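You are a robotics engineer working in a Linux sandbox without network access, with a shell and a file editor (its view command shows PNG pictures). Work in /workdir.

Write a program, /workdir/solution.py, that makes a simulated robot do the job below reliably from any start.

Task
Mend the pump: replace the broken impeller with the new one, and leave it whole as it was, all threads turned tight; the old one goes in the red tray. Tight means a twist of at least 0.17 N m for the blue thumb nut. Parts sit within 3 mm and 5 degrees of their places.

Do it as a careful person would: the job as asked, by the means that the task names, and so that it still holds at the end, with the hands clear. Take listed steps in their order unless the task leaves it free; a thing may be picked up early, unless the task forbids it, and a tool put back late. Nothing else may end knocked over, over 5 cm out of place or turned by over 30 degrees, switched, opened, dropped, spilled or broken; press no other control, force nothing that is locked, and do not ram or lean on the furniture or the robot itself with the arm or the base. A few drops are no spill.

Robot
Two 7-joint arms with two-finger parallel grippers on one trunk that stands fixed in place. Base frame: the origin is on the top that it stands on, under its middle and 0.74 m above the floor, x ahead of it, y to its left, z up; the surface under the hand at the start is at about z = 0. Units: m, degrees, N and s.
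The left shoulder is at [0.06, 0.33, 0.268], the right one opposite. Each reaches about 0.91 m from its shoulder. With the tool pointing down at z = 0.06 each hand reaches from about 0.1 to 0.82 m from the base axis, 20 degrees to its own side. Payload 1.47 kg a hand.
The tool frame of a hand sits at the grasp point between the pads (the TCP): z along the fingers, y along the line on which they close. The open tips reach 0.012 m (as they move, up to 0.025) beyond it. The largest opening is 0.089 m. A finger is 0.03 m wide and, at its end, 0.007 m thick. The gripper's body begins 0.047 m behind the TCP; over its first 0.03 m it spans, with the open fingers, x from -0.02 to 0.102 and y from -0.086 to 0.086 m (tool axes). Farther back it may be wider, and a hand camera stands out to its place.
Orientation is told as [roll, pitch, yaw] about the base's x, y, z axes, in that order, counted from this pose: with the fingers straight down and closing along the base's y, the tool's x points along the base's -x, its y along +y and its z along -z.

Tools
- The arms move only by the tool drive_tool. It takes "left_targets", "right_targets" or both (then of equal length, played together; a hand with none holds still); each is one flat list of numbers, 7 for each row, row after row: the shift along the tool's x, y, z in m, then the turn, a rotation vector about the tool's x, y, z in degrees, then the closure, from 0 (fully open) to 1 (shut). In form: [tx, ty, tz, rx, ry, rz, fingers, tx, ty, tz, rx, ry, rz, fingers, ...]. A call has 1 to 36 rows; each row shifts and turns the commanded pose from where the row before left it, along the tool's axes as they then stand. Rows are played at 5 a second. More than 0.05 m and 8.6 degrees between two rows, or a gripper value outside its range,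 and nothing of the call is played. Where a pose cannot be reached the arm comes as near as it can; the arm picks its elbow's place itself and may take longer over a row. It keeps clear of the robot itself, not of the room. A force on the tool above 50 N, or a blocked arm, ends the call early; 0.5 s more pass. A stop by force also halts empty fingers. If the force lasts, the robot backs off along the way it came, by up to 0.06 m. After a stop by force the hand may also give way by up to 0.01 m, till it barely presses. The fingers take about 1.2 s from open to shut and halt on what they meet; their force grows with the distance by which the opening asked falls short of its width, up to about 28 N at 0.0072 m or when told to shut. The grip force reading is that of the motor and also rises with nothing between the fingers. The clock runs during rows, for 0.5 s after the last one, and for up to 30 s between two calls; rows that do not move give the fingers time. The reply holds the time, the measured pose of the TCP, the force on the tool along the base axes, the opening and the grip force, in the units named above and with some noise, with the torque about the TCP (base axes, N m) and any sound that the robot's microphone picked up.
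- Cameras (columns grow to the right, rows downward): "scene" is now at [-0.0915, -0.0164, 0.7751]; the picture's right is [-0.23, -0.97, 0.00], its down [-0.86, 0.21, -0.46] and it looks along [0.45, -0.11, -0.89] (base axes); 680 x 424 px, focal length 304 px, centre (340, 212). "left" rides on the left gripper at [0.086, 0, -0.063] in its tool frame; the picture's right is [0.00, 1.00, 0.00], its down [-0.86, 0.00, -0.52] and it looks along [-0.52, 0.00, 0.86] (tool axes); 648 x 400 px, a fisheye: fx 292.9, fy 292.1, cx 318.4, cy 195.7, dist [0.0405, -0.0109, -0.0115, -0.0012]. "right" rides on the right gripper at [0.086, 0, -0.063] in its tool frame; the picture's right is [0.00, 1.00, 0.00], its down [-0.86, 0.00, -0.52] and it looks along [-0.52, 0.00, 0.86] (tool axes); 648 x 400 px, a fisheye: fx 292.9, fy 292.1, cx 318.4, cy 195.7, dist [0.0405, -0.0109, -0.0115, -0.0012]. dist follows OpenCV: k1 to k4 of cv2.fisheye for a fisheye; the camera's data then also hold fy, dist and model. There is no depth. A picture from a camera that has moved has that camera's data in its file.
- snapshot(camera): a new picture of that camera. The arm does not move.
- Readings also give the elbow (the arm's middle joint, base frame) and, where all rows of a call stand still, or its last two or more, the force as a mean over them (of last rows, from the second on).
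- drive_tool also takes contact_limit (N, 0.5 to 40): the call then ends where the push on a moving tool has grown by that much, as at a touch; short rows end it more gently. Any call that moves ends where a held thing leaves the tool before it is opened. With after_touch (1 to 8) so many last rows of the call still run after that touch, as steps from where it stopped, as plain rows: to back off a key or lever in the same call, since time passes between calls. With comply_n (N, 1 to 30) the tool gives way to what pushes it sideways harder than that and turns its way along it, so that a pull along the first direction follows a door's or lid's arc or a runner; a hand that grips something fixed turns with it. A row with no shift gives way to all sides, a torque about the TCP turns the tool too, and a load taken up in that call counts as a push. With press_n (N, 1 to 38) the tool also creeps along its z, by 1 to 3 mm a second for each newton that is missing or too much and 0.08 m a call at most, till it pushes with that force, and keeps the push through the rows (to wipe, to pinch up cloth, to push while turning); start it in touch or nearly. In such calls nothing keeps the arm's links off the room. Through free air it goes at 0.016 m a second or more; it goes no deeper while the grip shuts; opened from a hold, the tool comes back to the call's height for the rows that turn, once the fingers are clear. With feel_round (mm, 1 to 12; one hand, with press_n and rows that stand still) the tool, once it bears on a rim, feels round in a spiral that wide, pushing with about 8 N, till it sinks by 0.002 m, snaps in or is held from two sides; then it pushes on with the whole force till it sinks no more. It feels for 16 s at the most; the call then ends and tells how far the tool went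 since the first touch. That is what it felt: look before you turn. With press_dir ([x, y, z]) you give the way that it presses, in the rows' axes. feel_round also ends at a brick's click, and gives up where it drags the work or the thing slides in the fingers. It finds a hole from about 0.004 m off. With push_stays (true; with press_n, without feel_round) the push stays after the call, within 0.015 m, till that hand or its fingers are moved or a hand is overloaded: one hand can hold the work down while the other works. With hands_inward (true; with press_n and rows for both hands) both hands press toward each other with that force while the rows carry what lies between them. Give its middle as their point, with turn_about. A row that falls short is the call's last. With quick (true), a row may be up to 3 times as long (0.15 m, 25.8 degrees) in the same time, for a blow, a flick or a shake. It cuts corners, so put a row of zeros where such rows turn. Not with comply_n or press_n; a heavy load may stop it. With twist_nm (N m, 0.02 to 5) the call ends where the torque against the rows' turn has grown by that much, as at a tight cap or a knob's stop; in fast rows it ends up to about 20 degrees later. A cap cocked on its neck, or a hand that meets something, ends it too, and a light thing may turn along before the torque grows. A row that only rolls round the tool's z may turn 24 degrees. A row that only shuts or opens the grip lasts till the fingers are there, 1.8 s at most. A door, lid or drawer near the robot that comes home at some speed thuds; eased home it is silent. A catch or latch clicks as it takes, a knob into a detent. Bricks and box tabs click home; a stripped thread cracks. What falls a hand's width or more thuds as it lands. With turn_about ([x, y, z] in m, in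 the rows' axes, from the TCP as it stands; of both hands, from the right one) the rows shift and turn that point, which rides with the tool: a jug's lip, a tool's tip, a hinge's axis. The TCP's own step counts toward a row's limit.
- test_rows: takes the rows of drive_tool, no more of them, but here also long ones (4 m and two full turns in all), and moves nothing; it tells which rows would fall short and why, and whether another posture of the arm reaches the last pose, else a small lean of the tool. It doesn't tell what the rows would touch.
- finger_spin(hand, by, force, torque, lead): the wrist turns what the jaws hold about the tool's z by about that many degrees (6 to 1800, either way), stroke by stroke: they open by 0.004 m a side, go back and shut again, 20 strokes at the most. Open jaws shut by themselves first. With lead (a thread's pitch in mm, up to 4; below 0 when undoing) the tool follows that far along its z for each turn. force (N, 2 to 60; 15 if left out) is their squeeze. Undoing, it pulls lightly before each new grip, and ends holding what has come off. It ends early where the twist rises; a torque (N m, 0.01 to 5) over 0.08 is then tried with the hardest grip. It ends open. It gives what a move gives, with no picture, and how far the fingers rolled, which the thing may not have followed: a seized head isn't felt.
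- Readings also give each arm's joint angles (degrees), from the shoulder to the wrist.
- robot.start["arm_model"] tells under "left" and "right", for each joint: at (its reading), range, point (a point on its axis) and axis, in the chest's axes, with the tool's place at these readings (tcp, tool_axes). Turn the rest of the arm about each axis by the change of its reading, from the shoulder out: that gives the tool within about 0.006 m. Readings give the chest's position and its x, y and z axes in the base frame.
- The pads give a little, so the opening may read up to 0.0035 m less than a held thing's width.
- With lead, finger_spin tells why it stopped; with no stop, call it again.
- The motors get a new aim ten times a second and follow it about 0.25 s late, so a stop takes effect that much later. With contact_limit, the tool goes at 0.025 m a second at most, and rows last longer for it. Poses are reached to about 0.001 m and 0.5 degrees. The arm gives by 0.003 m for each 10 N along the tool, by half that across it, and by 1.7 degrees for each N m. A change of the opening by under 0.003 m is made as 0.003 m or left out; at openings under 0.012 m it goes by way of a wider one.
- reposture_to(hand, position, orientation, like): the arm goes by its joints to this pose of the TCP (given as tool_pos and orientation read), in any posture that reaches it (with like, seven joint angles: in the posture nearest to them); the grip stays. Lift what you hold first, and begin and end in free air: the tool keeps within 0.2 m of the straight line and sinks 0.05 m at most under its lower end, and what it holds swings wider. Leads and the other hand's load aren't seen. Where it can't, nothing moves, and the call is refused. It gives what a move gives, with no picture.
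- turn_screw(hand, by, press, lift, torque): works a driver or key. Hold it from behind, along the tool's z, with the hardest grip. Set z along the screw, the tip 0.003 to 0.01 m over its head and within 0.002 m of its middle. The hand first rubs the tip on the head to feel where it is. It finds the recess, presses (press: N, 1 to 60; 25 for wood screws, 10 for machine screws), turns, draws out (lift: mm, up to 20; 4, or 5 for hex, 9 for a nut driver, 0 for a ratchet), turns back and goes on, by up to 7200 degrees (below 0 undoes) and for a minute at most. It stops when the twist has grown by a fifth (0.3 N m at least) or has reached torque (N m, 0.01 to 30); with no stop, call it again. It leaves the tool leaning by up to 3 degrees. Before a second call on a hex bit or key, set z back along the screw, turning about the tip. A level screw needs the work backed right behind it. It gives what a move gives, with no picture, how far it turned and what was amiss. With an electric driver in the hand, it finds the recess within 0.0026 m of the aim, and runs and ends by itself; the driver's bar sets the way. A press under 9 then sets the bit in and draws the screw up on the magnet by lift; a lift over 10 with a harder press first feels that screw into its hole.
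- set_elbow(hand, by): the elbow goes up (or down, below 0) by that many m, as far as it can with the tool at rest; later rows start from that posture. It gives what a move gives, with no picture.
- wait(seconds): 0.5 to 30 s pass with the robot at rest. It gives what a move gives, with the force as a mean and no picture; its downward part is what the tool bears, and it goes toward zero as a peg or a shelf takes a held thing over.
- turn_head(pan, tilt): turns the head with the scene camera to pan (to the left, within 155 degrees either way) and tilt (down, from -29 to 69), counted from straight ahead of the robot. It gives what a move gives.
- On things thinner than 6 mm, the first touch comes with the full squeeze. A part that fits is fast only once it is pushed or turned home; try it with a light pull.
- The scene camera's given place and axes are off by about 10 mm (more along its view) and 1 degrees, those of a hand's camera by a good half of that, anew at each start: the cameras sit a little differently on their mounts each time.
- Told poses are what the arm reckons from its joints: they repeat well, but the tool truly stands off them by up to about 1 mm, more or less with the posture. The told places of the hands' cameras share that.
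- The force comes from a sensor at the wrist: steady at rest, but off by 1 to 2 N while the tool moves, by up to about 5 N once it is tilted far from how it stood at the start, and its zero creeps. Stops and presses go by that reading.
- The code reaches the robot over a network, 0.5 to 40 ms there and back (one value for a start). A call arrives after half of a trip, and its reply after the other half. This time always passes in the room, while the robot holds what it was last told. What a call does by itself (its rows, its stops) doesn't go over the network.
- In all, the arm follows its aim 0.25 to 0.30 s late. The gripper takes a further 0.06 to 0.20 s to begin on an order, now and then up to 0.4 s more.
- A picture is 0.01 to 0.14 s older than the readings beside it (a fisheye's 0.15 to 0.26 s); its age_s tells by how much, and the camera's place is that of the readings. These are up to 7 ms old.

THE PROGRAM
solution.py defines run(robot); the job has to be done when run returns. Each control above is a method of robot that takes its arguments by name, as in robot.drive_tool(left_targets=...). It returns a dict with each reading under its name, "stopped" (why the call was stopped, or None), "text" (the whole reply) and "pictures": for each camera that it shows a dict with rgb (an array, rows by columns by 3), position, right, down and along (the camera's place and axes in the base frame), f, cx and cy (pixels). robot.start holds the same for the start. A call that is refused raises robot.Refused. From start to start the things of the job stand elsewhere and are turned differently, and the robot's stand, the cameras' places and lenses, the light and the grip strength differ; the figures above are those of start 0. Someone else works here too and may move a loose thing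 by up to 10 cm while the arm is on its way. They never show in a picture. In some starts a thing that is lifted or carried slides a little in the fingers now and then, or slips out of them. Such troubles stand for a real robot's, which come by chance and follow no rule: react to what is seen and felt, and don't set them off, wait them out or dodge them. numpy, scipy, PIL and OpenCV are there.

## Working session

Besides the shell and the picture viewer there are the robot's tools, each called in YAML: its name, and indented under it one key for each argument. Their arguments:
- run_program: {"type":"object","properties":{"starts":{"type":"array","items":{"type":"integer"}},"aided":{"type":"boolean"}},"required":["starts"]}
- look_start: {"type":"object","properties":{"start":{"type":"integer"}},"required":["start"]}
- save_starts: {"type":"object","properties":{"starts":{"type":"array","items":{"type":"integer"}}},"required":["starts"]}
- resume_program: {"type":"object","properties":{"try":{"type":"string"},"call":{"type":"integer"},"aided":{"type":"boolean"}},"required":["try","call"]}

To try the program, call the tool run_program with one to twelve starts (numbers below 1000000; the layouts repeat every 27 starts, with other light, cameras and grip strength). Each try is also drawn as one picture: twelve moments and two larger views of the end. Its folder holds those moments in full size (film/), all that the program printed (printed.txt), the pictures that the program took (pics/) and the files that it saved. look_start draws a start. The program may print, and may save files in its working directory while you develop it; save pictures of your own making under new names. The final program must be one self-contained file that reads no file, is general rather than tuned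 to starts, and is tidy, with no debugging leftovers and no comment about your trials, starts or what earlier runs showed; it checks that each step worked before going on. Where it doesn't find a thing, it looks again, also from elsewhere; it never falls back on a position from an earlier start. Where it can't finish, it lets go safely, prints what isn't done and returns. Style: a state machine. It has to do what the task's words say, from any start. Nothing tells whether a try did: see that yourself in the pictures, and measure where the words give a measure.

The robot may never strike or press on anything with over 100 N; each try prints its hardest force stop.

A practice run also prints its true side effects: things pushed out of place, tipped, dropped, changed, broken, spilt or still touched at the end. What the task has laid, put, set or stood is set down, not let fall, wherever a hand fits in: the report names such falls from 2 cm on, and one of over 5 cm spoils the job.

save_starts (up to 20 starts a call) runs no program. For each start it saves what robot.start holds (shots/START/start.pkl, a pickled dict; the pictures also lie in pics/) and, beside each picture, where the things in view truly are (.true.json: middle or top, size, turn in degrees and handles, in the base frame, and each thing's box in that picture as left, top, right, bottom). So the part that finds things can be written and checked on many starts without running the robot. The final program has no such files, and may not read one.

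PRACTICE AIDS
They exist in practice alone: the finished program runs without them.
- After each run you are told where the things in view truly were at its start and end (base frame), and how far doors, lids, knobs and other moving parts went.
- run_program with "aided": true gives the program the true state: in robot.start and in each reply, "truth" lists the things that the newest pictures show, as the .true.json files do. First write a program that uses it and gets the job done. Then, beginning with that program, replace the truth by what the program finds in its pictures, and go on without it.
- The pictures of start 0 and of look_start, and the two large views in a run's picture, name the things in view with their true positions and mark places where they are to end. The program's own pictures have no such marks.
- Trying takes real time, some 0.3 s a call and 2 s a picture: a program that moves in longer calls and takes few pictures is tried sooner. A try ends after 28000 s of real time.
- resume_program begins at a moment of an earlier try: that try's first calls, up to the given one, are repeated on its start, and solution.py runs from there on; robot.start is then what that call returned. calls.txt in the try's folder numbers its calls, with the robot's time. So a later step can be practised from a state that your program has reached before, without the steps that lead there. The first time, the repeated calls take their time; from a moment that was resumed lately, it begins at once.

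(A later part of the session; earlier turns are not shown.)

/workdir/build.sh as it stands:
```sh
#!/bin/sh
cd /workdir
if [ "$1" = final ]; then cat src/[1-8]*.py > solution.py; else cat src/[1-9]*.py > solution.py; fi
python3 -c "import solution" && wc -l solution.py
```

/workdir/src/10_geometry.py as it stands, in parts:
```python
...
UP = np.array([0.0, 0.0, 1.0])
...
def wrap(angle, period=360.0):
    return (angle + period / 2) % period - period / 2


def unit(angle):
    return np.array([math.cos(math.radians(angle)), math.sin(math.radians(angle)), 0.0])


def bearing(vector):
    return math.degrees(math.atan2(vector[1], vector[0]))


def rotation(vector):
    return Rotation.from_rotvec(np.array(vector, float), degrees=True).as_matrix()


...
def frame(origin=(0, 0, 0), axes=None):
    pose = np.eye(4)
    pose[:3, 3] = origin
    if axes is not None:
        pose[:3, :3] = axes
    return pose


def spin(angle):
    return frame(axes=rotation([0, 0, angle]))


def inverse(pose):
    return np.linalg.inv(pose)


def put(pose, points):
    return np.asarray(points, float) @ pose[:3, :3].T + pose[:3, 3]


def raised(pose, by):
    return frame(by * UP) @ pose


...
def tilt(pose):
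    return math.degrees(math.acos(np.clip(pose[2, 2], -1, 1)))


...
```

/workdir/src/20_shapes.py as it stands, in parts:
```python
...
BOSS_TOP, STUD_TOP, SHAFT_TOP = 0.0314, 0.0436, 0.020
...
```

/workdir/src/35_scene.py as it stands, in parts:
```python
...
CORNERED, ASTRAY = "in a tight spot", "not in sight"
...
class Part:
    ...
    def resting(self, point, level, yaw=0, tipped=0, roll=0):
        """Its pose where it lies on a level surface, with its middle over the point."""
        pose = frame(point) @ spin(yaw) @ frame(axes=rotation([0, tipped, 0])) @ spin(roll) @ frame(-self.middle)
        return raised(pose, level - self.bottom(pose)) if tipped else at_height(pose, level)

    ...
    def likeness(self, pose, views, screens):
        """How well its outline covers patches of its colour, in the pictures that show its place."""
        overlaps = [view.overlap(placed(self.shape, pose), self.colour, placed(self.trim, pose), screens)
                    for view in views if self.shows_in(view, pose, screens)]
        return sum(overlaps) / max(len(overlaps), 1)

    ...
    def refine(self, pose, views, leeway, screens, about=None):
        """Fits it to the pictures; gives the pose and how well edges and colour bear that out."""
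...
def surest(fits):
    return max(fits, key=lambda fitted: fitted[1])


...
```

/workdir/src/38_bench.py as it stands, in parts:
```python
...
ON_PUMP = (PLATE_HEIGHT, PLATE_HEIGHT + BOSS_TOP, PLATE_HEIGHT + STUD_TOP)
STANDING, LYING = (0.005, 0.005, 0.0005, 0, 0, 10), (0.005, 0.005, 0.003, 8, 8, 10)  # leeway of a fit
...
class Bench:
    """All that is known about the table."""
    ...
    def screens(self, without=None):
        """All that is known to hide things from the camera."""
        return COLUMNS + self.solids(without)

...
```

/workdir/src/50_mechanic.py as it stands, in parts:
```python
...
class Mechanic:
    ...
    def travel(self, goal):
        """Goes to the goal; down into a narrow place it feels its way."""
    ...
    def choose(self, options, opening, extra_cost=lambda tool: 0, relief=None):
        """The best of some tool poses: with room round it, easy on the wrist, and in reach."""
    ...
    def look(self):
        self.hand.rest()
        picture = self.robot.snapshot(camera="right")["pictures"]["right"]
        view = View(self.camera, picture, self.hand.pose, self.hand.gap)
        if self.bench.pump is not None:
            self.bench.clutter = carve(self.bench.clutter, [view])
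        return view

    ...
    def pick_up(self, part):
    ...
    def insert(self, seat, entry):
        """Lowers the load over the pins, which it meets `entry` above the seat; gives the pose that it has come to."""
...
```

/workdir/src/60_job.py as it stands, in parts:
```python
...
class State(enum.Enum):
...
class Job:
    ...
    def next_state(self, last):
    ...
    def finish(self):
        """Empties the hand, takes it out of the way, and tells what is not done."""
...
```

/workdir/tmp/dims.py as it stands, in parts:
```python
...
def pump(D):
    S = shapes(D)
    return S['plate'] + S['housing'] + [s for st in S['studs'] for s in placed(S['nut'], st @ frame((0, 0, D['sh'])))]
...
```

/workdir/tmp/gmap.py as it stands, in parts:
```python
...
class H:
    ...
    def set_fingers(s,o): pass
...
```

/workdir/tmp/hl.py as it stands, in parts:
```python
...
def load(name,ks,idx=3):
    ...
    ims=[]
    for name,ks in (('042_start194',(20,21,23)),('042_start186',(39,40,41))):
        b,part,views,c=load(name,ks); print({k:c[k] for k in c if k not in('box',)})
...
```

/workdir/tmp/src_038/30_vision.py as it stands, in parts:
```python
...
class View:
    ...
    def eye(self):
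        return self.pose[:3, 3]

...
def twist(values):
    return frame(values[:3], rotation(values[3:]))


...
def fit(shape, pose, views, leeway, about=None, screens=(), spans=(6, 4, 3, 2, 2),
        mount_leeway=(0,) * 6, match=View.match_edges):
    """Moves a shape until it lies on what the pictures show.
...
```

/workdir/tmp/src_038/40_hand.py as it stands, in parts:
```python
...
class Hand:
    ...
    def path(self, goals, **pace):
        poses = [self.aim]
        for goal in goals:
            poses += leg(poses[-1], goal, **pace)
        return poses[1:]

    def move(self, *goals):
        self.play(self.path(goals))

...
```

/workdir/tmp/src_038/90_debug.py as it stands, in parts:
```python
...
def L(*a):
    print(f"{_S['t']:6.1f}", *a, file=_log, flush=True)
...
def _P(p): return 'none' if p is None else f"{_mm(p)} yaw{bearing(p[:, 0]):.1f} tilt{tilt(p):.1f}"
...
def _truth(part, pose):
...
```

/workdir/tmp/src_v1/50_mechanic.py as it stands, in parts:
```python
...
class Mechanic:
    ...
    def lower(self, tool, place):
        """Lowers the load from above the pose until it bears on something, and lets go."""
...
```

View /workdir/tmp/o.png

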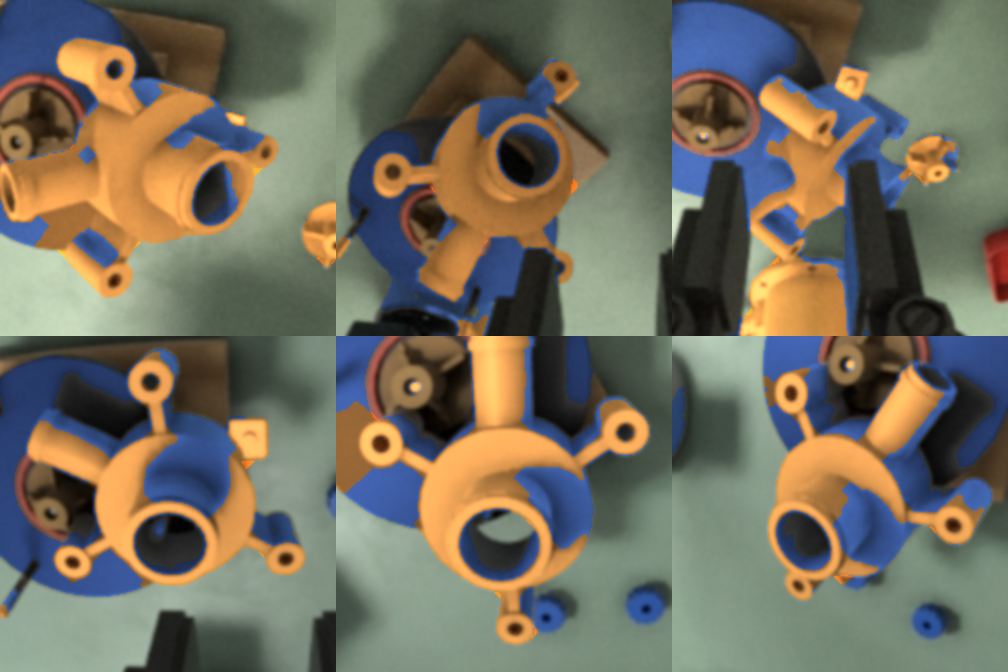

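```bash
cd /workdir && cp -r src tmp/src_042 && cat tmp/ed.py && cat > tmp/hl2.py <<'E'
import sys; sys.path.insert(0,'/workdir/tmp')
from hl import *
for name,ks in (('042_start194',(20,21)),('042_start186',(39,40))):
    b,part,views,c=load(name,ks); screens=b.screens(part)
    m=copy.copy(part); m.colour='bright'
    print(name,c['centre'],c['tilt'],c['yaw'])
    leads=b.leads(part,'bright',views,ON_PUMP)
    for point,level in leads:
        pose=part.resting(point,level)
        print('  lead',np.round(point,3),round(level,3),'err',np.round(1000*(point-c['centre'])),'lik %.2f'%m.likeness(pose,views,screens))
    point=min((p for p,l in leads),key=lambda p:np.linalg.norm(p-c['centre']))
    for tipped in (0,25,50):
        t=time.time()
        gs=[frame(point) @ spin(yaw) @ frame(axes=rotation([0, tipped, 0])) @ spin(roll-yaw) @ frame(-part.middle) for yaw in (range(0,360,45) if tipped else [0]) for roll in range(0,360,30 if tipped else 15)]
        gs.sort(key=lambda p:-m.likeness(p,views,screens)); print(' tipped',tipped,'%.1fs'%(time.time()-t))
        for g in gs[:6]:
            t=time.time(); out='   lik %.2f'%m.likeness(g,views,screens)
            for mm in (m,m,part):
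                g,s=mm.refine(g,views,(0.006,0.006,0.006,10,10,10),screens)
                out+=' | %.2f tilt %2.0f yaw %4.0f err %4.1f'%(s,tilt(g),bearing(g[:,0]),1000*np.linalg.norm(put(g,(-0.003,0,part.height/2))-c['centre']))
            print(out,'%.1fs'%(time.time()-t))
E
python3 tmp/hl2.py
```

```text
def sub(p, *pairs):
    p='/workdir/src/'+p; s=open(p).read()
    for a,b in pairs:
        assert s.count(a)==1,(p,a,s.count(a))
        s=s.replace(a,b)
    open(p,'w').write(s)
def cut(p, a, b, new):
    p='/workdir/src/'+p; s=open(p).read(); i=s.index(a); j=s.index(b,i) if b else len(s)
    open(p,'w').write(s[:i]+new+s[j:])
042_start194 [0.202, -0.113, 0.102] 48 -36.0
  lead [ 0.14 -0.06  0.1 ] 0.074 err [-60.  56.   1.] lik 0.27
  lead [ 0.18 -0.1   0.1 ] 0.074 err [-17.  10.   1.] lik 0.51
  lead [ 0.2  -0.1   0.14] 0.105 err [-3. 13. 33.] lik 0.44
  lead [ 0.2  -0.1   0.15] 0.118 err [ 3. 14. 45.] lik 0.43
  lead [ 0.21 -0.11  0.14] 0.105 err [ 6.  3. 33.] lik 0.42
  lead [ 0.22 -0.11  0.15] 0.118 err [14. -1. 45.] lik 0.35
 tipped 0 0.5s
   lik 0.66 | 0.44 tilt 11 yaw  -29 err 20.1 | 0.44 tilt 12 yaw  -29 err 19.5 | 0.50 tilt 12 yaw  -29 err 19.3 3.9s
   lik 0.62 | 0.38 tilt  1 yaw -166 err 23.8 | 0.38 tilt  3 yaw -166 err 23.7 | 0.44 tilt 13 yaw -177 err 25.2 3.8s
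   lik 0.62 | 0.47 tilt 15 yaw  -36 err 15.1 | 0.50 tilt 24 yaw  -38 err 17.0 | 0.52 tilt 24 yaw  -38 err 17.3 4.0s
   lik 0.60 | 0.45 tilt 10 yaw -153 err 11.8 | 0.45 tilt 10 yaw -153 err 11.6 | 0.48 tilt 10 yaw -153 err 11.7 4.0s
   lik 0.59 | 0.39 tilt  7 yaw   89 err 19.4 | 0.39 tilt  7 yaw   89 err 19.5 | 0.45 tilt 12 yaw   89 err 19.8 4.1s
   lik 0.58 | 0.39 tilt  1 yaw  150 err 25.4 | 0.40 tilt  1 yaw  150 err 25.3 | 0.43 tilt 21 yaw  153 err 25.5 3.6s
 tipped 25 1.4s
   lik 0.71 | 0.47 tilt 26 yaw  -34 err 11.6 | 0.50 tilt 26 yaw  -35 err 10.8 | 0.53 tilt 27 yaw  -35 err 10.4 3.2s
   lik 0.68 | 0.46 tilt 18 yaw  -35 err 15.0 | 0.49 tilt 18 yaw  -35 err 15.2 | 0.51 tilt 17 yaw  -34 err 15.3 3.9s
   lik 0.65 | 0.45 tilt 18 yaw  -28 err 16.1 | 0.47 tilt 18 yaw  -28 err 15.6 | 0.51 tilt 18 yaw  -28 err 15.3 4.0s
   lik 0.65 | 0.42 tilt 25 yaw  -29 err 14.9 | 0.42 tilt 25 yaw  -30 err 14.9 | 0.47 tilt 26 yaw  -30 err 14.9 4.1s
   lik 0.65 | 0.46 tilt 33 yaw  -43 err 16.9 | 0.47 tilt 33 yaw  -43 err 17.0 | 0.50 tilt 33 yaw  -42 err 16.7 3.6s
   lik 0.62 | 0.40 tilt 25 yaw -159 err 29.8 | 0.41 tilt 24 yaw -160 err 30.4 | 0.46 tilt 23 yaw -161 err 34.5 3.2s
 tipped 50 1.6s
   lik 0.63 | 0.50 tilt 40 yaw  -37 err  9.8 | 0.50 tilt 39 yaw  -36 err  9.6 | 0.56 tilt 38 yaw  -33 err  9.5 3.2s
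   lik 0.63 | 0.41 tilt 40 yaw  -24 err 23.1 | 0.42 tilt 41 yaw  -23 err 24.3 | 0.46 tilt 41 yaw  -23 err 25.4 2.8s
   lik 0.61 | 0.45 tilt 55 yaw  -10 err 29.6 | 0.46 tilt 55 yaw  -10 err 29.4 | 0.48 tilt 55 yaw  -10 err 29.3 2.7s
   lik 0.61 | 0.41 tilt 59 yaw -152 err 31.8 | 0.41 tilt 70 yaw -135 err 33.2 | 0.47 tilt 63 yaw -147 err 43.7 3.3s
   lik 0.61 | 0.40 tilt 70 yaw   62 err 24.6 | 0.40 tilt 70 yaw   63 err 24.2 | 0.47 tilt 81 yaw   77 err 39.6 4.1s
   lik 0.61 | 0.40 tilt 50 yaw -125 err 26.5 | 0.40 tilt 49 yaw -124 err 26.1 | 0.44 tilt 49 yaw -124 err 26.2 3.8s
042_start186 [0.266, -0.007, 0.103] 6 -120.0
  lead [0.26 0.06 0.1 ] 0.074 err [-6. 66.  0.] lik 0.23
  lead [ 0.27 -0.    0.1 ] 0.074 err [7. 3. 0.] lik 0.36
  lead [ 0.29 -0.01  0.14] 0.105 err [22. -4. 32.] lik 0.26
  lead [ 0.29 -0.01  0.15] 0.118 err [28. -7. 44.] lik 0.23
  lead [0.27 0.01 0.1 ] 0.074 err [-1. 18.  0.] lik 0.36
  lead [0.27 0.01 0.14] 0.105 err [ 8. 20. 32.] lik 0.29
  lead [0.28 0.01 0.15] 0.118 err [12. 21. 44.] lik 0.27
 tipped 0 0.4s
   lik 0.46 | 0.49 tilt  9 yaw -120 err  2.8 | 0.73 tilt  6 yaw -120 err  0.8 | 0.89 tilt  6 yaw -120 err  0.8 3.0s
   lik 0.45 | 0.35 tilt  5 yaw -179 err  5.7 | 0.35 tilt  4 yaw -179 err  5.9 | 0.41 tilt  4 yaw -178 err  5.9 3.7s
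   lik 0.43 | 0.48 tilt  6 yaw -120 err  3.0 | 0.59 tilt  6 yaw -120 err  0.8 | 0.89 tilt  6 yaw -120 err  0.8 3.1s
   lik 0.42 | 0.36 tilt 13 yaw -175 err  2.3 | 0.40 tilt 12 yaw -174 err  2.2 | 0.58 tilt  6 yaw -173 err  2.4 2.8s
   lik 0.41 | 0.38 tilt  9 yaw  120 err  8.1 | 0.38 tilt  9 yaw  120 err  8.0 | 0.45 tilt  9 yaw  120 err  7.9 3.2s
   lik 0.38 | 0.29 tilt  9 yaw   75 err 18.8 | 0.29 tilt  8 yaw   74 err 18.9 | 0.38 tilt 20 yaw   59 err 16.2 2.6s
 tipped 25 1.4s
   lik 0.58 | 0.48 tilt 24 yaw -121 err  4.5 | 0.48 tilt 24 yaw -120 err  4.7 | 0.61 tilt 16 yaw -120 err  3.3 3.4s
   lik 0.55 | 0.41 tilt 29 yaw -117 err  4.9 | 0.43 tilt 29 yaw -117 err  4.2 | 0.53 tilt 19 yaw -118 err  4.6 2.9s
   lik 0.48 | 0.43 tilt 18 yaw -116 err  2.2 | 0.43 tilt 17 yaw -116 err  1.6 | 0.60 tilt  4 yaw -117 err  1.6 3.2s
   lik 0.47 | 0.40 tilt 17 yaw -122 err  1.9 | 0.49 tilt 16 yaw -120 err  3.6 | 0.89 tilt  6 yaw -120 err  0.8 2.9s
   lik 0.47 | 0.34 tilt 25 yaw -178 err  7.9 | 0.36 tilt 25 yaw -178 err  7.9 | 0.43 tilt 27 yaw -179 err  4.5 3.4s
   lik 0.46 | 0.33 tilt 19 yaw -179 err  7.8 | 0.33 tilt 18 yaw -179 err  7.8 | 0.40 tilt 18 yaw -179 err  7.7 3.6s
 tipped 50 1.5s
   lik 0.53 | 0.39 tilt 49 yaw -125 err  4.4 | 0.40 tilt 49 yaw -124 err  4.7 | 0.49 tilt 49 yaw -124 err  4.8 2.9s
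   lik 0.50 | 0.37 tilt 39 yaw -115 err  7.5 | 0.42 tilt 38 yaw -115 err  8.2 | 0.52 tilt 38 yaw -115 err  8.5 2.7s
   lik 0.45 | 0.32 tilt 50 yaw  112 err  7.0 | 0.34 tilt 49 yaw  112 err  7.7 | 0.43 tilt 56 yaw  111 err  7.9 2.6s
   lik 0.44 | 0.31 tilt 50 yaw  -70 err  9.1 | 0.32 tilt 49 yaw  -70 err  9.5 | 0.40 tilt 48 yaw  -69 err 10.7 3.0s
   lik 0.44 | 0.31 tilt 56 yaw  123 err 11.0 | 0.31 tilt 59 yaw  122 err 14.1 | 0.40 tilt 61 yaw  123 err 14.6 3.2s
   lik 0.44 | 0.32 tilt 49 yaw   69 err 12.2 | 0.32 tilt 49 yaw   69 err 12.1 | 0.40 tilt 63 yaw   76 err 17.2 2.8s
```

```bash
cd /workdir && cat > tmp/hl3.py <<'E'
import sys; sys.path.insert(0,'/workdir/tmp')
from hl import *
from scipy import optimize
for name,ks in (('042_start194',(20,21)),):
    b,part,views,c=load(name,ks); screens=b.screens(part)
    m=copy.copy(part); m.colour='bright'
    print(name,c['centre'],c['tilt'],c['yaw'])
    point=np.array(c['centre'])
    res=[]
    for yaw in range(0,360,15):
        for roll in (-50,-43,-36,-29,-22):
            g=frame(point) @ spin(yaw) @ frame(axes=rotation([0, 48, 0])) @ spin(roll-yaw) @ frame(-np.array((-0.003,0,part.height/2)))
            res.append((m.likeness(g,views,screens),part.likeness(g,views,screens),yaw,roll,g))
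    res.sort(key=lambda r:-r[0]-r[1])
    for r in res[:4]:
        g,s=part.refine(r[4],views,LYING,screens)
        g,s2=part.refine(g,views,LYING,screens)
        print('%.2f %.2f'%r[:2],r[2:4],' | %.2f %.2f tilt %2.0f yaw %4.0f err %4.1f'%(s,s2,tilt(g),bearing(g[:,0]),1000*np.linalg.norm(put(g,(-0.003,0,part.height/2))-c['centre'])),'lik %.2f %.2f'%(m.likeness(g,views,screens),part.likeness(g,views,screens)))
    print(np.round(g,3))
E
python3 tmp/hl3.py
```

```text
042_start194 [0.202, -0.113, 0.102] 48 -36.0
0.75 0.88 (330, -36)  | 0.68 0.85 tilt 48 yaw  -36 err  0.9 lik 0.76 0.91
0.72 0.88 (315, -36)  | 0.88 0.88 tilt 48 yaw  -36 err  0.9 lik 0.76 0.91
0.69 0.86 (315, -43)  | 0.68 0.68 tilt 48 yaw  -43 err  0.9 lik 0.71 0.86
0.70 0.84 (345, -36)  | 0.57 0.59 tilt 40 yaw  -36 err  3.4 lik 0.75 0.88
[[ 0.62  0.5   0.6   0.19]
 [-0.45  0.86 -0.24 -0.1 ]
 [-0.64 -0.12  0.76  0.08]
 [ 0.    0.    0.    1.  ]]
```

```bash
cd /workdir && cat > tmp/hl4.py <<'E'
import sys; sys.path.insert(0,'/workdir/tmp')
from hl import *
from scipy import optimize
def err(g,c): return 'tilt %2.0f yaw %4.0f err %4.1f'%(tilt(g),bearing(g[:,0]),1000*np.linalg.norm(put(g,(-0.003,0,part.height/2))-c['centre']))
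for name,ks in (('042_start194',(20,21)),('042_start186',(39,40))):
    b,part,views,c=load(name,ks); screens=b.screens(part)
    m=copy.copy(part); m.colour='bright'
    lik=lambda p:(m.likeness(p,views,screens)+part.likeness(p,views,screens))/2
    leads=b.leads(part,'bright',views,ON_PUMP)
    leads.sort(key=lambda l:-m.likeness(part.resting(*l),views,screens))
    print(name,c['centre'],c['tilt'],c['yaw'])
    for point,level in leads[:2]:
        print(' lead',np.round(1000*(point-c['centre'])))
        gs=[frame(point) @ spin(yaw) @ frame(axes=rotation([0, tipped, 0])) @ spin(roll-yaw) @ frame(-part.middle) for tipped in (0,35) for yaw in (range(0,360,60) if tipped else [0]) for roll in range(0,360,30)]
        gs.sort(key=lambda p:-lik(p))
        for g in gs[:4]:
            t=time.time(); about=frame(put(g,part.middle)); sc=np.array((0.012,0.012,0.012,20,20,20))
            f=lambda x:about@twist(x*sc)@inverse(about)@g
            r=optimize.minimize(lambda x:-lik(f(x)),np.zeros(6),method='Nelder-Mead',options=dict(initial_simplex=np.vstack([np.zeros(6),np.eye(6)]),maxfev=150))
            p=f(r.x); out='   %.2f %s -> %.2f %s'%(lik(g),err(g,c),-r.fun,err(p,c))
            for _ in range(2):
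                p,s=part.refine(p,views,LYING,screens); out+=' | %.2f %s'%(s,err(p,c))
            print(out,'%.1fs'%(time.time()-t))
E
python3 tmp/hl4.py
```

```text
042_start194 [0.202, -0.113, 0.102] 48 -36.0
 lead [-17.  10.   1.]
   0.73 tilt  0 yaw  -30 err 14.1 -> 0.79 tilt 22 yaw  -33 err 10.6 | 0.50 tilt 21 yaw  -33 err 10.1 | 0.51 tilt 21 yaw  -32 err  9.7 6.4s
   0.72 tilt 35 yaw  -35 err 14.9 -> 0.80 tilt 31 yaw  -35 err  6.9 | 0.53 tilt 31 yaw  -35 err  6.9 | 0.56 tilt 32 yaw  -35 err  7.0 7.0s
   0.70 tilt 35 yaw  -25 err 15.4 -> 0.75 tilt 23 yaw  -28 err 18.4 | 0.50 tilt 23 yaw  -27 err 18.6 | 0.49 tilt 23 yaw  -28 err 18.7 8.2s
   0.69 tilt 35 yaw  -30 err 14.1 -> 0.79 tilt 25 yaw  -33 err 11.1 | 0.48 tilt 25 yaw  -33 err 10.5 | 0.51 tilt 25 yaw  -32 err 10.3 6.5s
 lead [-3. 13. 33.]
   0.64 tilt 35 yaw  180 err 38.8 -> 0.68 tilt 51 yaw -172 err 29.6 | 0.43 tilt 50 yaw -172 err 29.3 | 0.46 tilt 46 yaw -174 err 28.8 8.4s
   0.64 tilt 35 yaw  -30 err 34.2 -> 0.84 tilt 47 yaw  -34 err  3.5 | 0.87 tilt 48 yaw  -36 err  0.9 | 0.88 tilt 48 yaw  -36 err  0.9 7.8s
   0.63 tilt  0 yaw  -30 err 34.2 -> 0.83 tilt 48 yaw  -38 err  2.9 | 0.60 tilt 48 yaw  -39 err  2.4 | 0.61 tilt 48 yaw  -39 err  2.2 6.6s
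   0.62 tilt 35 yaw  -35 err 31.5 -> 0.82 tilt 49 yaw  -38 err  6.5 | 0.58 tilt 49 yaw  -38 err  4.1 | 0.65 tilt 48 yaw  -37 err  2.0 8.6s
042_start186 [0.266, -0.007, 0.103] 6 -120.0
 lead [-1. 18.  0.]
   0.58 tilt 35 yaw -125 err 14.5 -> 0.69 tilt 13 yaw -115 err  4.4 | 0.58 tilt  9 yaw -120 err  4.2 | 0.59 tilt  9 yaw -121 err  3.8 8.0s
   0.55 tilt  0 yaw -120 err 13.9 -> 0.75 tilt  9 yaw -120 err  2.6 | 0.72 tilt  6 yaw -120 err  0.9 | 0.89 tilt  6 yaw -120 err  0.8 8.0s
   0.54 tilt 35 yaw -175 err 19.0 -> 0.59 tilt 19 yaw -177 err  9.1 | 0.38 tilt 20 yaw -176 err  8.9 | 0.38 tilt 21 yaw -176 err  8.7 9.2s
   0.53 tilt 35 yaw  -85 err 13.7 -> 0.71 tilt 32 yaw -111 err  3.4 | 0.53 tilt 20 yaw -114 err  2.9 | 0.58 tilt  3 yaw -117 err  1.9 8.1s
 lead [7. 3. 0.]
   0.67 tilt 35 yaw -115 err  5.3 -> 0.73 tilt 26 yaw -120 err  7.7 | 0.47 tilt 22 yaw -120 err  5.7 | 0.57 tilt 16 yaw -120 err  3.6 8.4s
   0.67 tilt 35 yaw -125 err  4.3 -> 0.73 tilt 34 yaw -122 err  6.6 | 0.47 tilt 34 yaw -122 err  6.1 | 0.57 tilt 33 yaw -121 err  5.7 7.9s
   0.59 tilt  0 yaw -120 err  4.4 -> 0.76 tilt 11 yaw -121 err  1.9 | 0.81 tilt  6 yaw -120 err  0.8 | 0.89 tilt  6 yaw -120 err  0.8 7.4s
   0.56 tilt  0 yaw  180 err  3.6 -> 0.63 tilt 14 yaw -177 err  1.9 | 0.47 tilt 12 yaw -177 err  2.2 | 0.49 tilt 11 yaw -177 err  2.5 8.8s
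```

```bash
cd /workdir && cat > tmp/hl5.py <<'E'
import sys; sys.path.insert(0,'/workdir/tmp')
from hl import *
def err(g,c): return 'tilt %2.0f yaw %4.0f err %4.1f'%(tilt(g),bearing(g[:,0]),1000*np.linalg.norm(put(g,(-0.003,0,part.height/2))-c['centre']))
for name,ks in (('042_start194',(20,21)),('042_start186',(39,40))):
    b,part,views,c=load(name,ks); screens=b.screens(part)
    m=copy.copy(part); m.colour='bright'
    lik=lambda p:(m.likeness(p,views,screens)+part.likeness(p,views,screens))/2
    leads=b.leads(part,'bright',views,ON_PUMP)
    leads.sort(key=lambda l:-m.likeness(part.resting(*l),views,screens))
    print(name,c['centre'],c['tilt'],c['yaw'])
    for point,level in leads[:2]:
        print(' lead',np.round(1000*(point-c['centre'])))
        gs=[frame(point) @ spin(yaw) @ frame(axes=rotation([0, tipped, 0])) @ spin(roll-yaw) @ frame(-part.middle) for tipped in (0,35) for yaw in (range(0,360,60) if tipped else [0]) for roll in range(0,360,30)]
        gs.sort(key=lambda p:-lik(p))
        for g in gs[:4]:
            t=time.time(); about=frame(put(g,part.middle)); out='   %.2f %s'%(lik(g),err(g,c))
            p=g
            for _ in range(3):
                p,sup=fit(part.shape,p,views,(0.01,0.01,0.01,20,20,20),frame(put(p,part.middle)),screens,spans=(16,16,12,12,8,8,6,4,3,2))
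                out+=' | %.2f %s'%(math.sqrt(sup*part.likeness(p,views,screens)),err(p,c))
            print(out,'%.1fs'%(time.time()-t))
E
python3 tmp/hl5.py
```

```text
042_start194 [0.202, -0.113, 0.102] 48 -36.0
 lead [-17.  10.   1.]
   0.73 tilt  0 yaw  -30 err 14.1 | 0.48 tilt  7 yaw  -34 err 12.0 | 0.49 tilt 11 yaw  -35 err 11.4 | 0.48 tilt 13 yaw  -35 err 10.7 0.8s
   0.72 tilt 35 yaw  -35 err 14.9 | 0.48 tilt 30 yaw  -34 err 11.3 | 0.47 tilt 30 yaw  -34 err 10.3 | 0.47 tilt 29 yaw  -35 err  9.8 0.8s
   0.70 tilt 35 yaw  -25 err 15.4 | 0.48 tilt 34 yaw  -26 err 15.7 | 0.48 tilt 31 yaw  -28 err 16.9 | 0.50 tilt 30 yaw  -29 err 18.0 0.8s
   0.69 tilt 35 yaw  -30 err 14.1 | 0.44 tilt 36 yaw  -34 err 15.6 | 0.45 tilt 35 yaw  -34 err 17.6 | 0.48 tilt 31 yaw  -35 err 25.7 0.7s
 lead [-3. 13. 33.]
   0.64 tilt 35 yaw  180 err 38.8 | 0.42 tilt 38 yaw  179 err 41.3 | 0.41 tilt 41 yaw  179 err 42.1 | 0.41 tilt 43 yaw  178 err 41.8 0.9s
   0.64 tilt 35 yaw  -30 err 34.2 | 0.44 tilt 35 yaw  -32 err 31.3 | 0.45 tilt 37 yaw  -33 err 27.4 | 0.44 tilt 40 yaw  -33 err 25.7 0.9s
   0.63 tilt  0 yaw  -30 err 34.2 | 0.43 tilt  6 yaw  -29 err 31.8 | 0.46 tilt 11 yaw  -31 err 30.1 | 0.46 tilt 11 yaw  -33 err 31.0 1.2s
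   0.62 tilt 35 yaw  -35 err 31.5 | 0.43 tilt 34 yaw  -32 err 25.0 | 0.46 tilt 34 yaw  -31 err 20.7 | 0.46 tilt 31 yaw  -29 err 14.9 1.1s
042_start186 [0.266, -0.007, 0.103] 6 -120.0
 lead [-1. 18.  0.]
   0.58 tilt 35 yaw -125 err 14.5 | 0.40 tilt 34 yaw -124 err 15.0 | 0.40 tilt 35 yaw -123 err 14.8 | 0.42 tilt 36 yaw -123 err 14.2 0.8s
   0.55 tilt  0 yaw -120 err 13.9 | 0.38 tilt  3 yaw -120 err 16.8 | 0.43 tilt  5 yaw -118 err 21.4 | 0.44 tilt  6 yaw -115 err 22.6 0.7s
   0.54 tilt 35 yaw -175 err 19.0 | 0.37 tilt 35 yaw -174 err 19.3 | 0.39 tilt 39 yaw -173 err 18.9 | 0.39 tilt 40 yaw -172 err 18.6 1.0s
   0.53 tilt 35 yaw  -85 err 13.7 | 0.42 tilt 33 yaw  -88 err 14.6 | 0.41 tilt 31 yaw  -90 err 18.3 | 0.45 tilt 34 yaw  -89 err 23.9 0.8s
 lead [7. 3. 0.]
   0.67 tilt 35 yaw -115 err  5.3 | 0.51 tilt 33 yaw -115 err  6.3 | 0.50 tilt 34 yaw -116 err  6.8 | 0.51 tilt 36 yaw -118 err  7.6 1.0s
   0.67 tilt 35 yaw -125 err  4.3 | 0.52 tilt 33 yaw -123 err  7.7 | 0.54 tilt 39 yaw -123 err  9.4 | 0.52 tilt 42 yaw -122 err 10.2 1.0s
   0.59 tilt  0 yaw -120 err  4.4 | 0.89 tilt  6 yaw -120 err  0.8 | 0.89 tilt  6 yaw -120 err  0.8 | 0.89 tilt  6 yaw -120 err  0.8 1.1s
   0.56 tilt  0 yaw  180 err  3.6 | 0.56 tilt  7 yaw -179 err  2.4 | 0.58 tilt  6 yaw -178 err  2.6 | 0.58 tilt  6 yaw -179 err  2.7 1.0s
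```

```bash
cd /workdir && cat > src/95_exp.py <<'E'


def _settle(job, state=State.RECOVER):
    visits = collections.Counter()
    while state in (State.RECOVER, State.UNWIND, State.SEARCH, State.SET_RIGHT, State.DRAW_OUT):
        visits[state] += 1
        if visits[state] > 4: return False
        try:
            getattr(job, state.name.lower())(); state = job.next_state(state)
        except (Trouble, job.robot.Refused) as t:
            state = State.RECOVER
    return True


def _true_housing():
    t = _S['truth'] or []
    t = t['things'] if isinstance(t, dict) else t
    return next((o for o in t if o['name'] == 'pump housing' and 'centre' in o), None)


_loc = Bench.locate
def _cheat(b, part, views):
    c = _true_housing()
    if part is not b.housing or c is None or c['centre'][2] < 0.05 or _CHEAT == 0: return _loc(b, part, views)
    screens = b.screens(part); point = np.array(c['centre']); views = views[-2:]
    gs = []
    for yaw in range(0, 360, 15):
        for roll in range(0, 360, 3):
            g = frame(point) @ spin(yaw) @ frame(axes=rotation([0, c['tilt'], 0])) @ spin(roll) @ frame(-np.array((-0.003, 0, part.height / 2)))
            if abs(wrap(bearing(g[:, 0]) - c['yaw'])) < 2: gs.append(g)
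    gs.sort(key=lambda g: -part.likeness(g, views, screens))
    r = surest([part.refine(g, views, LYING, screens) for g in gs[:4]] + [(None, 0)])
    L('CHEAT', len(_pics) - 1, f'{r[1]:.2f}', _P(r[0]), _truth(part, r[0]))
    return r
_CHEAT = 1
Bench.locate = _cheat


def _drop(job, rng):
    m, b, h = job.mechanic, job.bench, job.hand
    part = m.load
    for _ in range(20):
        r, d = rng.uniform(0.008, 0.075), rng.uniform(0, 360)
        want = frame(b.pump[:3, 3] + r * unit(d) + (STUD_TOP + rng.uniform(0.004, 0.025)) * UP) @ spin(bearing(b.pump[:, 0]) + rng.uniform(-40, 40))
        tool = m.choose([want @ inverse(m.hold)], 0.05)
        if tool is not None: break
    m.travel(tool)
    h.set_fingers(m.grip.width + 0.012)
    part.pose, part.place, m.load = h.pose @ m.hold, ASTRAY, None
    job.robot.wait(seconds=2)
    h.move(raised(h.aim, 0.04))
    t0 = _S['t']; m.look(); c = _true_housing()
    L('DROPPED', f'r {r * 1000:.0f}', c and (c['centre'], c['tilt'], c['yaw']))
    ok = _settle(job, State.SEARCH)
    L('RESCUE', part.name, ok, round(_S['t'] - t0), part.place, _P(part.pose), _truth(part, part.pose))
    return ok


def _experiment(job, state):
    m, b = job.mechanic, job.bench
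    rng = np.random.default_rng(int(abs(job.hand.pose[1, 3]) * 1e5))
    while state not in (State.REMOVE_HOUSING, State.FINISH):
        try:
            getattr(job, state.name.lower())(); state = job.next_state(state)
        except (Trouble, job.robot.Refused) as t:
            state = State.RECOVER
        if _S['t'] > 900: return
    part = b.housing
    for _ in range(5):
        for _ in range(3):
            try:
                if not m.load: m.pick_up(part)
                break
            except Trouble as t:
                L('!! pick', t); _settle(job)
        if not m.load or not _drop(job, rng):
            break
    job.finish()
E
cp src/95_exp.py tmp/95_exp_hang.py; ./build.sh; cat tmp/lg.sh
```

```text
1885 solution.py
#!/bin/sh
# lg.sh run t0 t1 [grep pattern]
grep -v "TEXT right joints\|^  *File\|~~~\|\^^^" /workdir/runs/$1/log.txt | awk -v a=$2 -v b=$3 '$1+0>=a && $1+0<=b' | grep -E "${4:-.}" | sed -E "s/stopped in row ([0-9]*) \(right hand\): the (force on the tool changed by as much|twist|torque)?(.{0,30}).*/STOP\1 \3/; s/\{'contact_limit': /{c/; s/'twist_nm': /t/; s/ drive / d/; s/, /,/g; s/ +/ /g" | cut -c1-170
```

run_program:
  starts: [167,170,171,172,173,175]
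  aided: true

```text
start 167: the program ran to its end; ended at 928 s after 318 calls; force stops 0; side effects: none; picture: runs/043_start167/film.png
truly, at the start (base frame, m): new impeller middle [0.235, -0.218, 0.012], turned 46.0 degrees; pump housing middle [0.147, -0.062, 0.103], turned -45.0 degrees; blue thumb nut middle [0.186, -0.101, 0.113], turned -45.0 degrees; blue thumb nut middle [0.158, -0.011, 0.113], turned -45.0 degrees; blue thumb nut middle [0.096, -0.073, 0.113], turned -45.0 degrees; broken impeller middle [0.148, -0.064, 0.086], turned -45.0 degrees; red tray inside top [0.297, -0.398, 0.004], turned 170.0 degrees; red tray middle [0.297, -0.398, 0.013], turned 170.0 degrees; pump leaflet middle [0.503, -0.088, 0.133], turned -43.0 degrees
truly, at the end (base frame, m): new impeller middle [0.235, -0.218, 0.012], turned 46.0 degrees; pump housing middle [0.225, 0.096, 0.031], turned -26.0 degrees; blue thumb nut middle [0.312, -0.233, 0.008], turned -15.0 degrees; blue thumb nut middle [0.2, 0.162, 0.008], turned -62.0 degrees; blue thumb nut middle [0.328, -0.297, 0.008], turned -39.0 degrees; broken impeller middle [0.148, -0.064, 0.086], turned -45.0 degrees; red tray inside top [0.297, -0.398, 0.004], turned 170.0 degrees; pump leaflet middle [0.503, -0.088, 0.133], turned -43.0 degrees; red tray middle [0.297, -0.398, 0.013], turned 170.0 degrees
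Not done: nut lying loose, not on its seat; nut lying loose, not on its seat; nut lying loose, not on its seat; housing not in sight, not on its seat; old impeller on its seat, not in the tray; new impeller lying loose, not on its seat; nut not tightened; nut not tightened; nut not tightened.
end 927.7

start 170: the program ran to its end; ended at 1781 s after 1305 calls; force stops 0; side effects: none; picture: runs/043_start170/film.png
truly, at the start (base frame, m): new impeller middle [0.241, -0.35, 0.012], turned 31.0 degrees; pump housing middle [0.147, -0.062, 0.103], turned -45.0 degrees; blue thumb nut middle [0.186, -0.101, 0.113], turned -45.0 degrees; blue thumb nut middle [0.158, -0.011, 0.113], turned -45.0 degrees; blue thumb nut middle [0.096, -0.073, 0.113], turned -45.0 degrees; broken impeller middle [0.148, -0.064, 0.086], turned -45.0 degrees; red tray inside top [0.35, -0.441, 0.004], turned 139.0 degrees; pump leaflet middle [0.504, -0.019, 0.133], turned -27.0 degrees; red tray middle [0.35, -0.441, 0.013], turned 139.0 degrees
truly, at the end (base frame, m): new impeller middle [0.241, -0.35, 0.012], turned 31.0 degrees; pump housing middle [0.012, -0.161, 0.031], turned 12.0 degrees; blue thumb nut middle [0.278, -0.172, 0.008], turned -1.0 degrees; blue thumb nut middle [0.339, -0.202, 0.008], turned -28.0 degrees; blue thumb nut middle [0.323, -0.268, 0.008], turned -54.0 degrees; broken impeller middle [0.148, -0.063, 0.086], turned -44.0 degrees; red tray inside top [0.35, -0.441, 0.004], turned 139.0 degrees; pump leaflet middle [0.504, -0.019, 0.133], turned -27.0 degrees
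Not done: nut lying loose, not on its seat; nut lying loose, not on its seat; nut lying loose, not on its seat; housing not in sight, not on its seat; old impeller on its seat, not in the tray; new impeller lying loose, not on its seat; nut not tightened; nut not tightened; nut not tightened.
end 1781.2

start 171: the program ran to its end; ended at 1029 s after 393 calls; force stops 0; side effects: none; picture: runs/043_start171/film.png
truly, at the start (base frame, m): new impeller middle [0.321, -0.197, 0.012], turned -154.0 degrees; pump housing middle [0.147, -0.062, 0.103], turned -45.0 degrees; blue thumb nut middle [0.186, -0.101, 0.113], turned -45.0 degrees; blue thumb nut middle [0.158, -0.011, 0.113], turned -45.0 degrees; blue thumb nut middle [0.096, -0.073, 0.113], turned -45.0 degrees; broken impeller middle [0.148, -0.064, 0.086], turned -45.0 degrees; red tray inside top [0.339, -0.44, 0.004], turned -80.0 degrees; pump leaflet middle [0.473, -0.002, 0.133], turned -33.0 degrees; red tray middle [0.339, -0.44, 0.013], turned -80.0 degrees
truly, at the end (base frame, m): new impeller middle [0.321, -0.197, 0.012], turned -154.0 degrees; pump housing middle [0.017, 0.151, 0.031], turned 69.0 degrees; blue thumb nut middle [0.267, -0.159, 0.008], turned -1.0 degrees; blue thumb nut middle [0.325, -0.274, 0.008], turned -56.0 degrees; blue thumb nut middle [0.382, -0.244, 0.008], turned -55.0 degrees; broken impeller middle [0.148, -0.064, 0.086], turned -45.0 degrees; red tray inside top [0.339, -0.44, 0.004], turned -80.0 degrees; pencil case middle [0.079, 0.468, 0.03], turned -38.0 degrees
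Not done: nut lying loose, not on its seat; nut lying loose, not on its seat; nut lying loose, not on its seat; housing not in sight, not on its seat; old impeller on its seat, not in the tray; new impeller lying loose, not on its seat; nut not tightened; nut not tightened; nut not tightened.
end 1028.6

start 172: the program ran to its end; ended at 1434 s after 567 calls; force stops 0; side effects: none; picture: runs/043_start172/film.png
truly, at the start (base frame, m): new impeller middle [0.144, -0.218, 0.012], turned 12.0 degrees; pump housing middle [0.21, -0.047, 0.103], turned -90.0 degrees; blue thumb nut middle [0.21, -0.103, 0.113], turned -90.0 degrees; blue thumb nut middle [0.253, -0.02, 0.113], turned -90.0 degrees; blue thumb nut middle [0.167, -0.02, 0.113], turned -90.0 degrees; broken impeller middle [0.21, -0.05, 0.086], turned -90.0 degrees; red tray inside top [0.023, -0.156, 0.004], turned -87.0 degrees; pump leaflet middle [0.506, -0.204, 0.133], turned -101.0 degrees
truly, at the end (base frame, m): new impeller middle [0.144, -0.218, 0.012], turned 12.0 degrees; pump housing middle [0.359, -0.116, 0.031], turned -89.0 degrees; blue thumb nut middle [0.313, 0.062, 0.008], turned -85.0 degrees; blue thumb nut middle [0.254, 0.098, 0.008], turned -64.0 degrees; blue thumb nut middle [0.184, 0.103, 0.008], turned -70.0 degrees; broken impeller middle [0.21, -0.05, 0.086], turned -90.0 degrees; red tray inside top [0.023, -0.156, 0.004], turned -87.0 degrees; pump leaflet middle [0.509, -0.205, 0.133], turned -101.0 degrees
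Not done: nut lying loose, not on its seat; nut lying loose, not on its seat; nut lying loose, not on its seat; housing not in sight, not on its seat; old impeller on its seat, not in the tray; new impeller lying loose, not on its seat; nut not tightened; nut not tightened; nut not tightened.
end 1433.7

start 173: the program ran to its end; ended at 1461 s after 643 calls; force stops 0; side effects: none; picture: runs/043_start173/film.png
truly, at the start (base frame, m): new impeller middle [0.32, -0.011, 0.012], turned -44.0 degrees; pump housing middle [0.26, 0.103, 0.103], turned -90.0 degrees; blue thumb nut middle [0.26, 0.047, 0.113], turned -90.0 degrees; blue thumb nut middle [0.303, 0.13, 0.113], turned -90.0 degrees; blue thumb nut middle [0.217, 0.13, 0.113], turned -90.0 degrees; broken impeller middle [0.26, 0.1, 0.086], turned -90.0 degrees; red tray inside top [0.166, -0.051, 0.004], turned -117.0 degrees; pump leaflet middle [0.546, -0.148, 0.133], turned -88.0 degrees
truly, at the end (base frame, m): new impeller middle [0.389, -0.034, 0.012], turned -45.0 degrees; pump housing middle [0.461, 0.295, 0.03], turned -47.0 degrees; blue thumb nut middle [0.257, -0.097, 0.008], turned -2.0 degrees; blue thumb nut middle [0.261, -0.162, 0.008], turned -52.0 degrees; blue thumb nut middle [0.267, -0.047, 0.008], turned 4.0 degrees; broken impeller middle [0.26, 0.1, 0.086], turned -77.0 degrees; red tray inside top [0.166, -0.051, 0.004], turned -117.0 degrees; pump leaflet middle [0.546, -0.148, 0.133], turned -88.0 degrees; red tray middle [0.166, -0.051, 0.013], turned -117.0 degrees
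Not done: nut lying loose, not on its seat; nut lying loose, not on its seat; nut lying loose, not on its seat; housing not in sight, not on its seat; old impeller on its seat, not in the tray; new impeller not in sight, not on its seat; nut not tightened; nut not tightened; nut not tightened.
end 1461.0

start 175: the program ran to its end; ended at 1885 s after 900 calls; force stops 0; side effects: none; picture: runs/043_start175/film.png
truly, at the start (base frame, m): new impeller middle [0.249, -0.147, 0.012], turned 2.0 degrees; pump housing middle [0.21, 0.103, 0.103], turned -90.0 degrees; blue thumb nut middle [0.21, 0.047, 0.113], turned -90.0 degrees; blue thumb nut middle [0.253, 0.13, 0.113], turned -90.0 degrees; blue thumb nut middle [0.167, 0.13, 0.113], turned -90.0 degrees; red tray inside top [0.085, -0.16, 0.004], turned -125.0 degrees; pump leaflet middle [0.484, -0.016, 0.133], turned -91.0 degrees; pencil case middle [0.536, 0.525, 0.03], turned -83.0 degrees; red tray middle [0.085, -0.16, 0.013], turned -125.0 degrees
truly, at the end (base frame, m): new impeller middle [0.249, -0.147, 0.012], turned 2.0 degrees; pump housing middle [0.02, 0.079, 0.031], turned -38.0 degrees; blue thumb nut middle [0.208, -0.053, 0.008], turned -22.0 degrees; blue thumb nut middle [0.193, -0.108, 0.008], turned -97.0 degrees; blue thumb nut middle [0.272, -0.044, 0.008], turned -89.0 degrees; broken impeller middle [0.21, 0.1, 0.086], turned -65.0 degrees; red tray inside top [0.085, -0.16, 0.004], turned -125.0 degrees; pump leaflet middle [0.484, -0.016, 0.133], turned -91.0 degrees; red tray middle [0.085, -0.16, 0.013], turned -125.0 degrees
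Not done: nut lying loose, not on its seat; nut lying loose, not on its seat; nut lying loose, not on its seat; housing not in sight, not on its seat; old impeller on its seat, not in the tray; new impeller lying loose, not on its seat; nut not tightened; nut not tightened; nut not tightened.
end 1885.2
```

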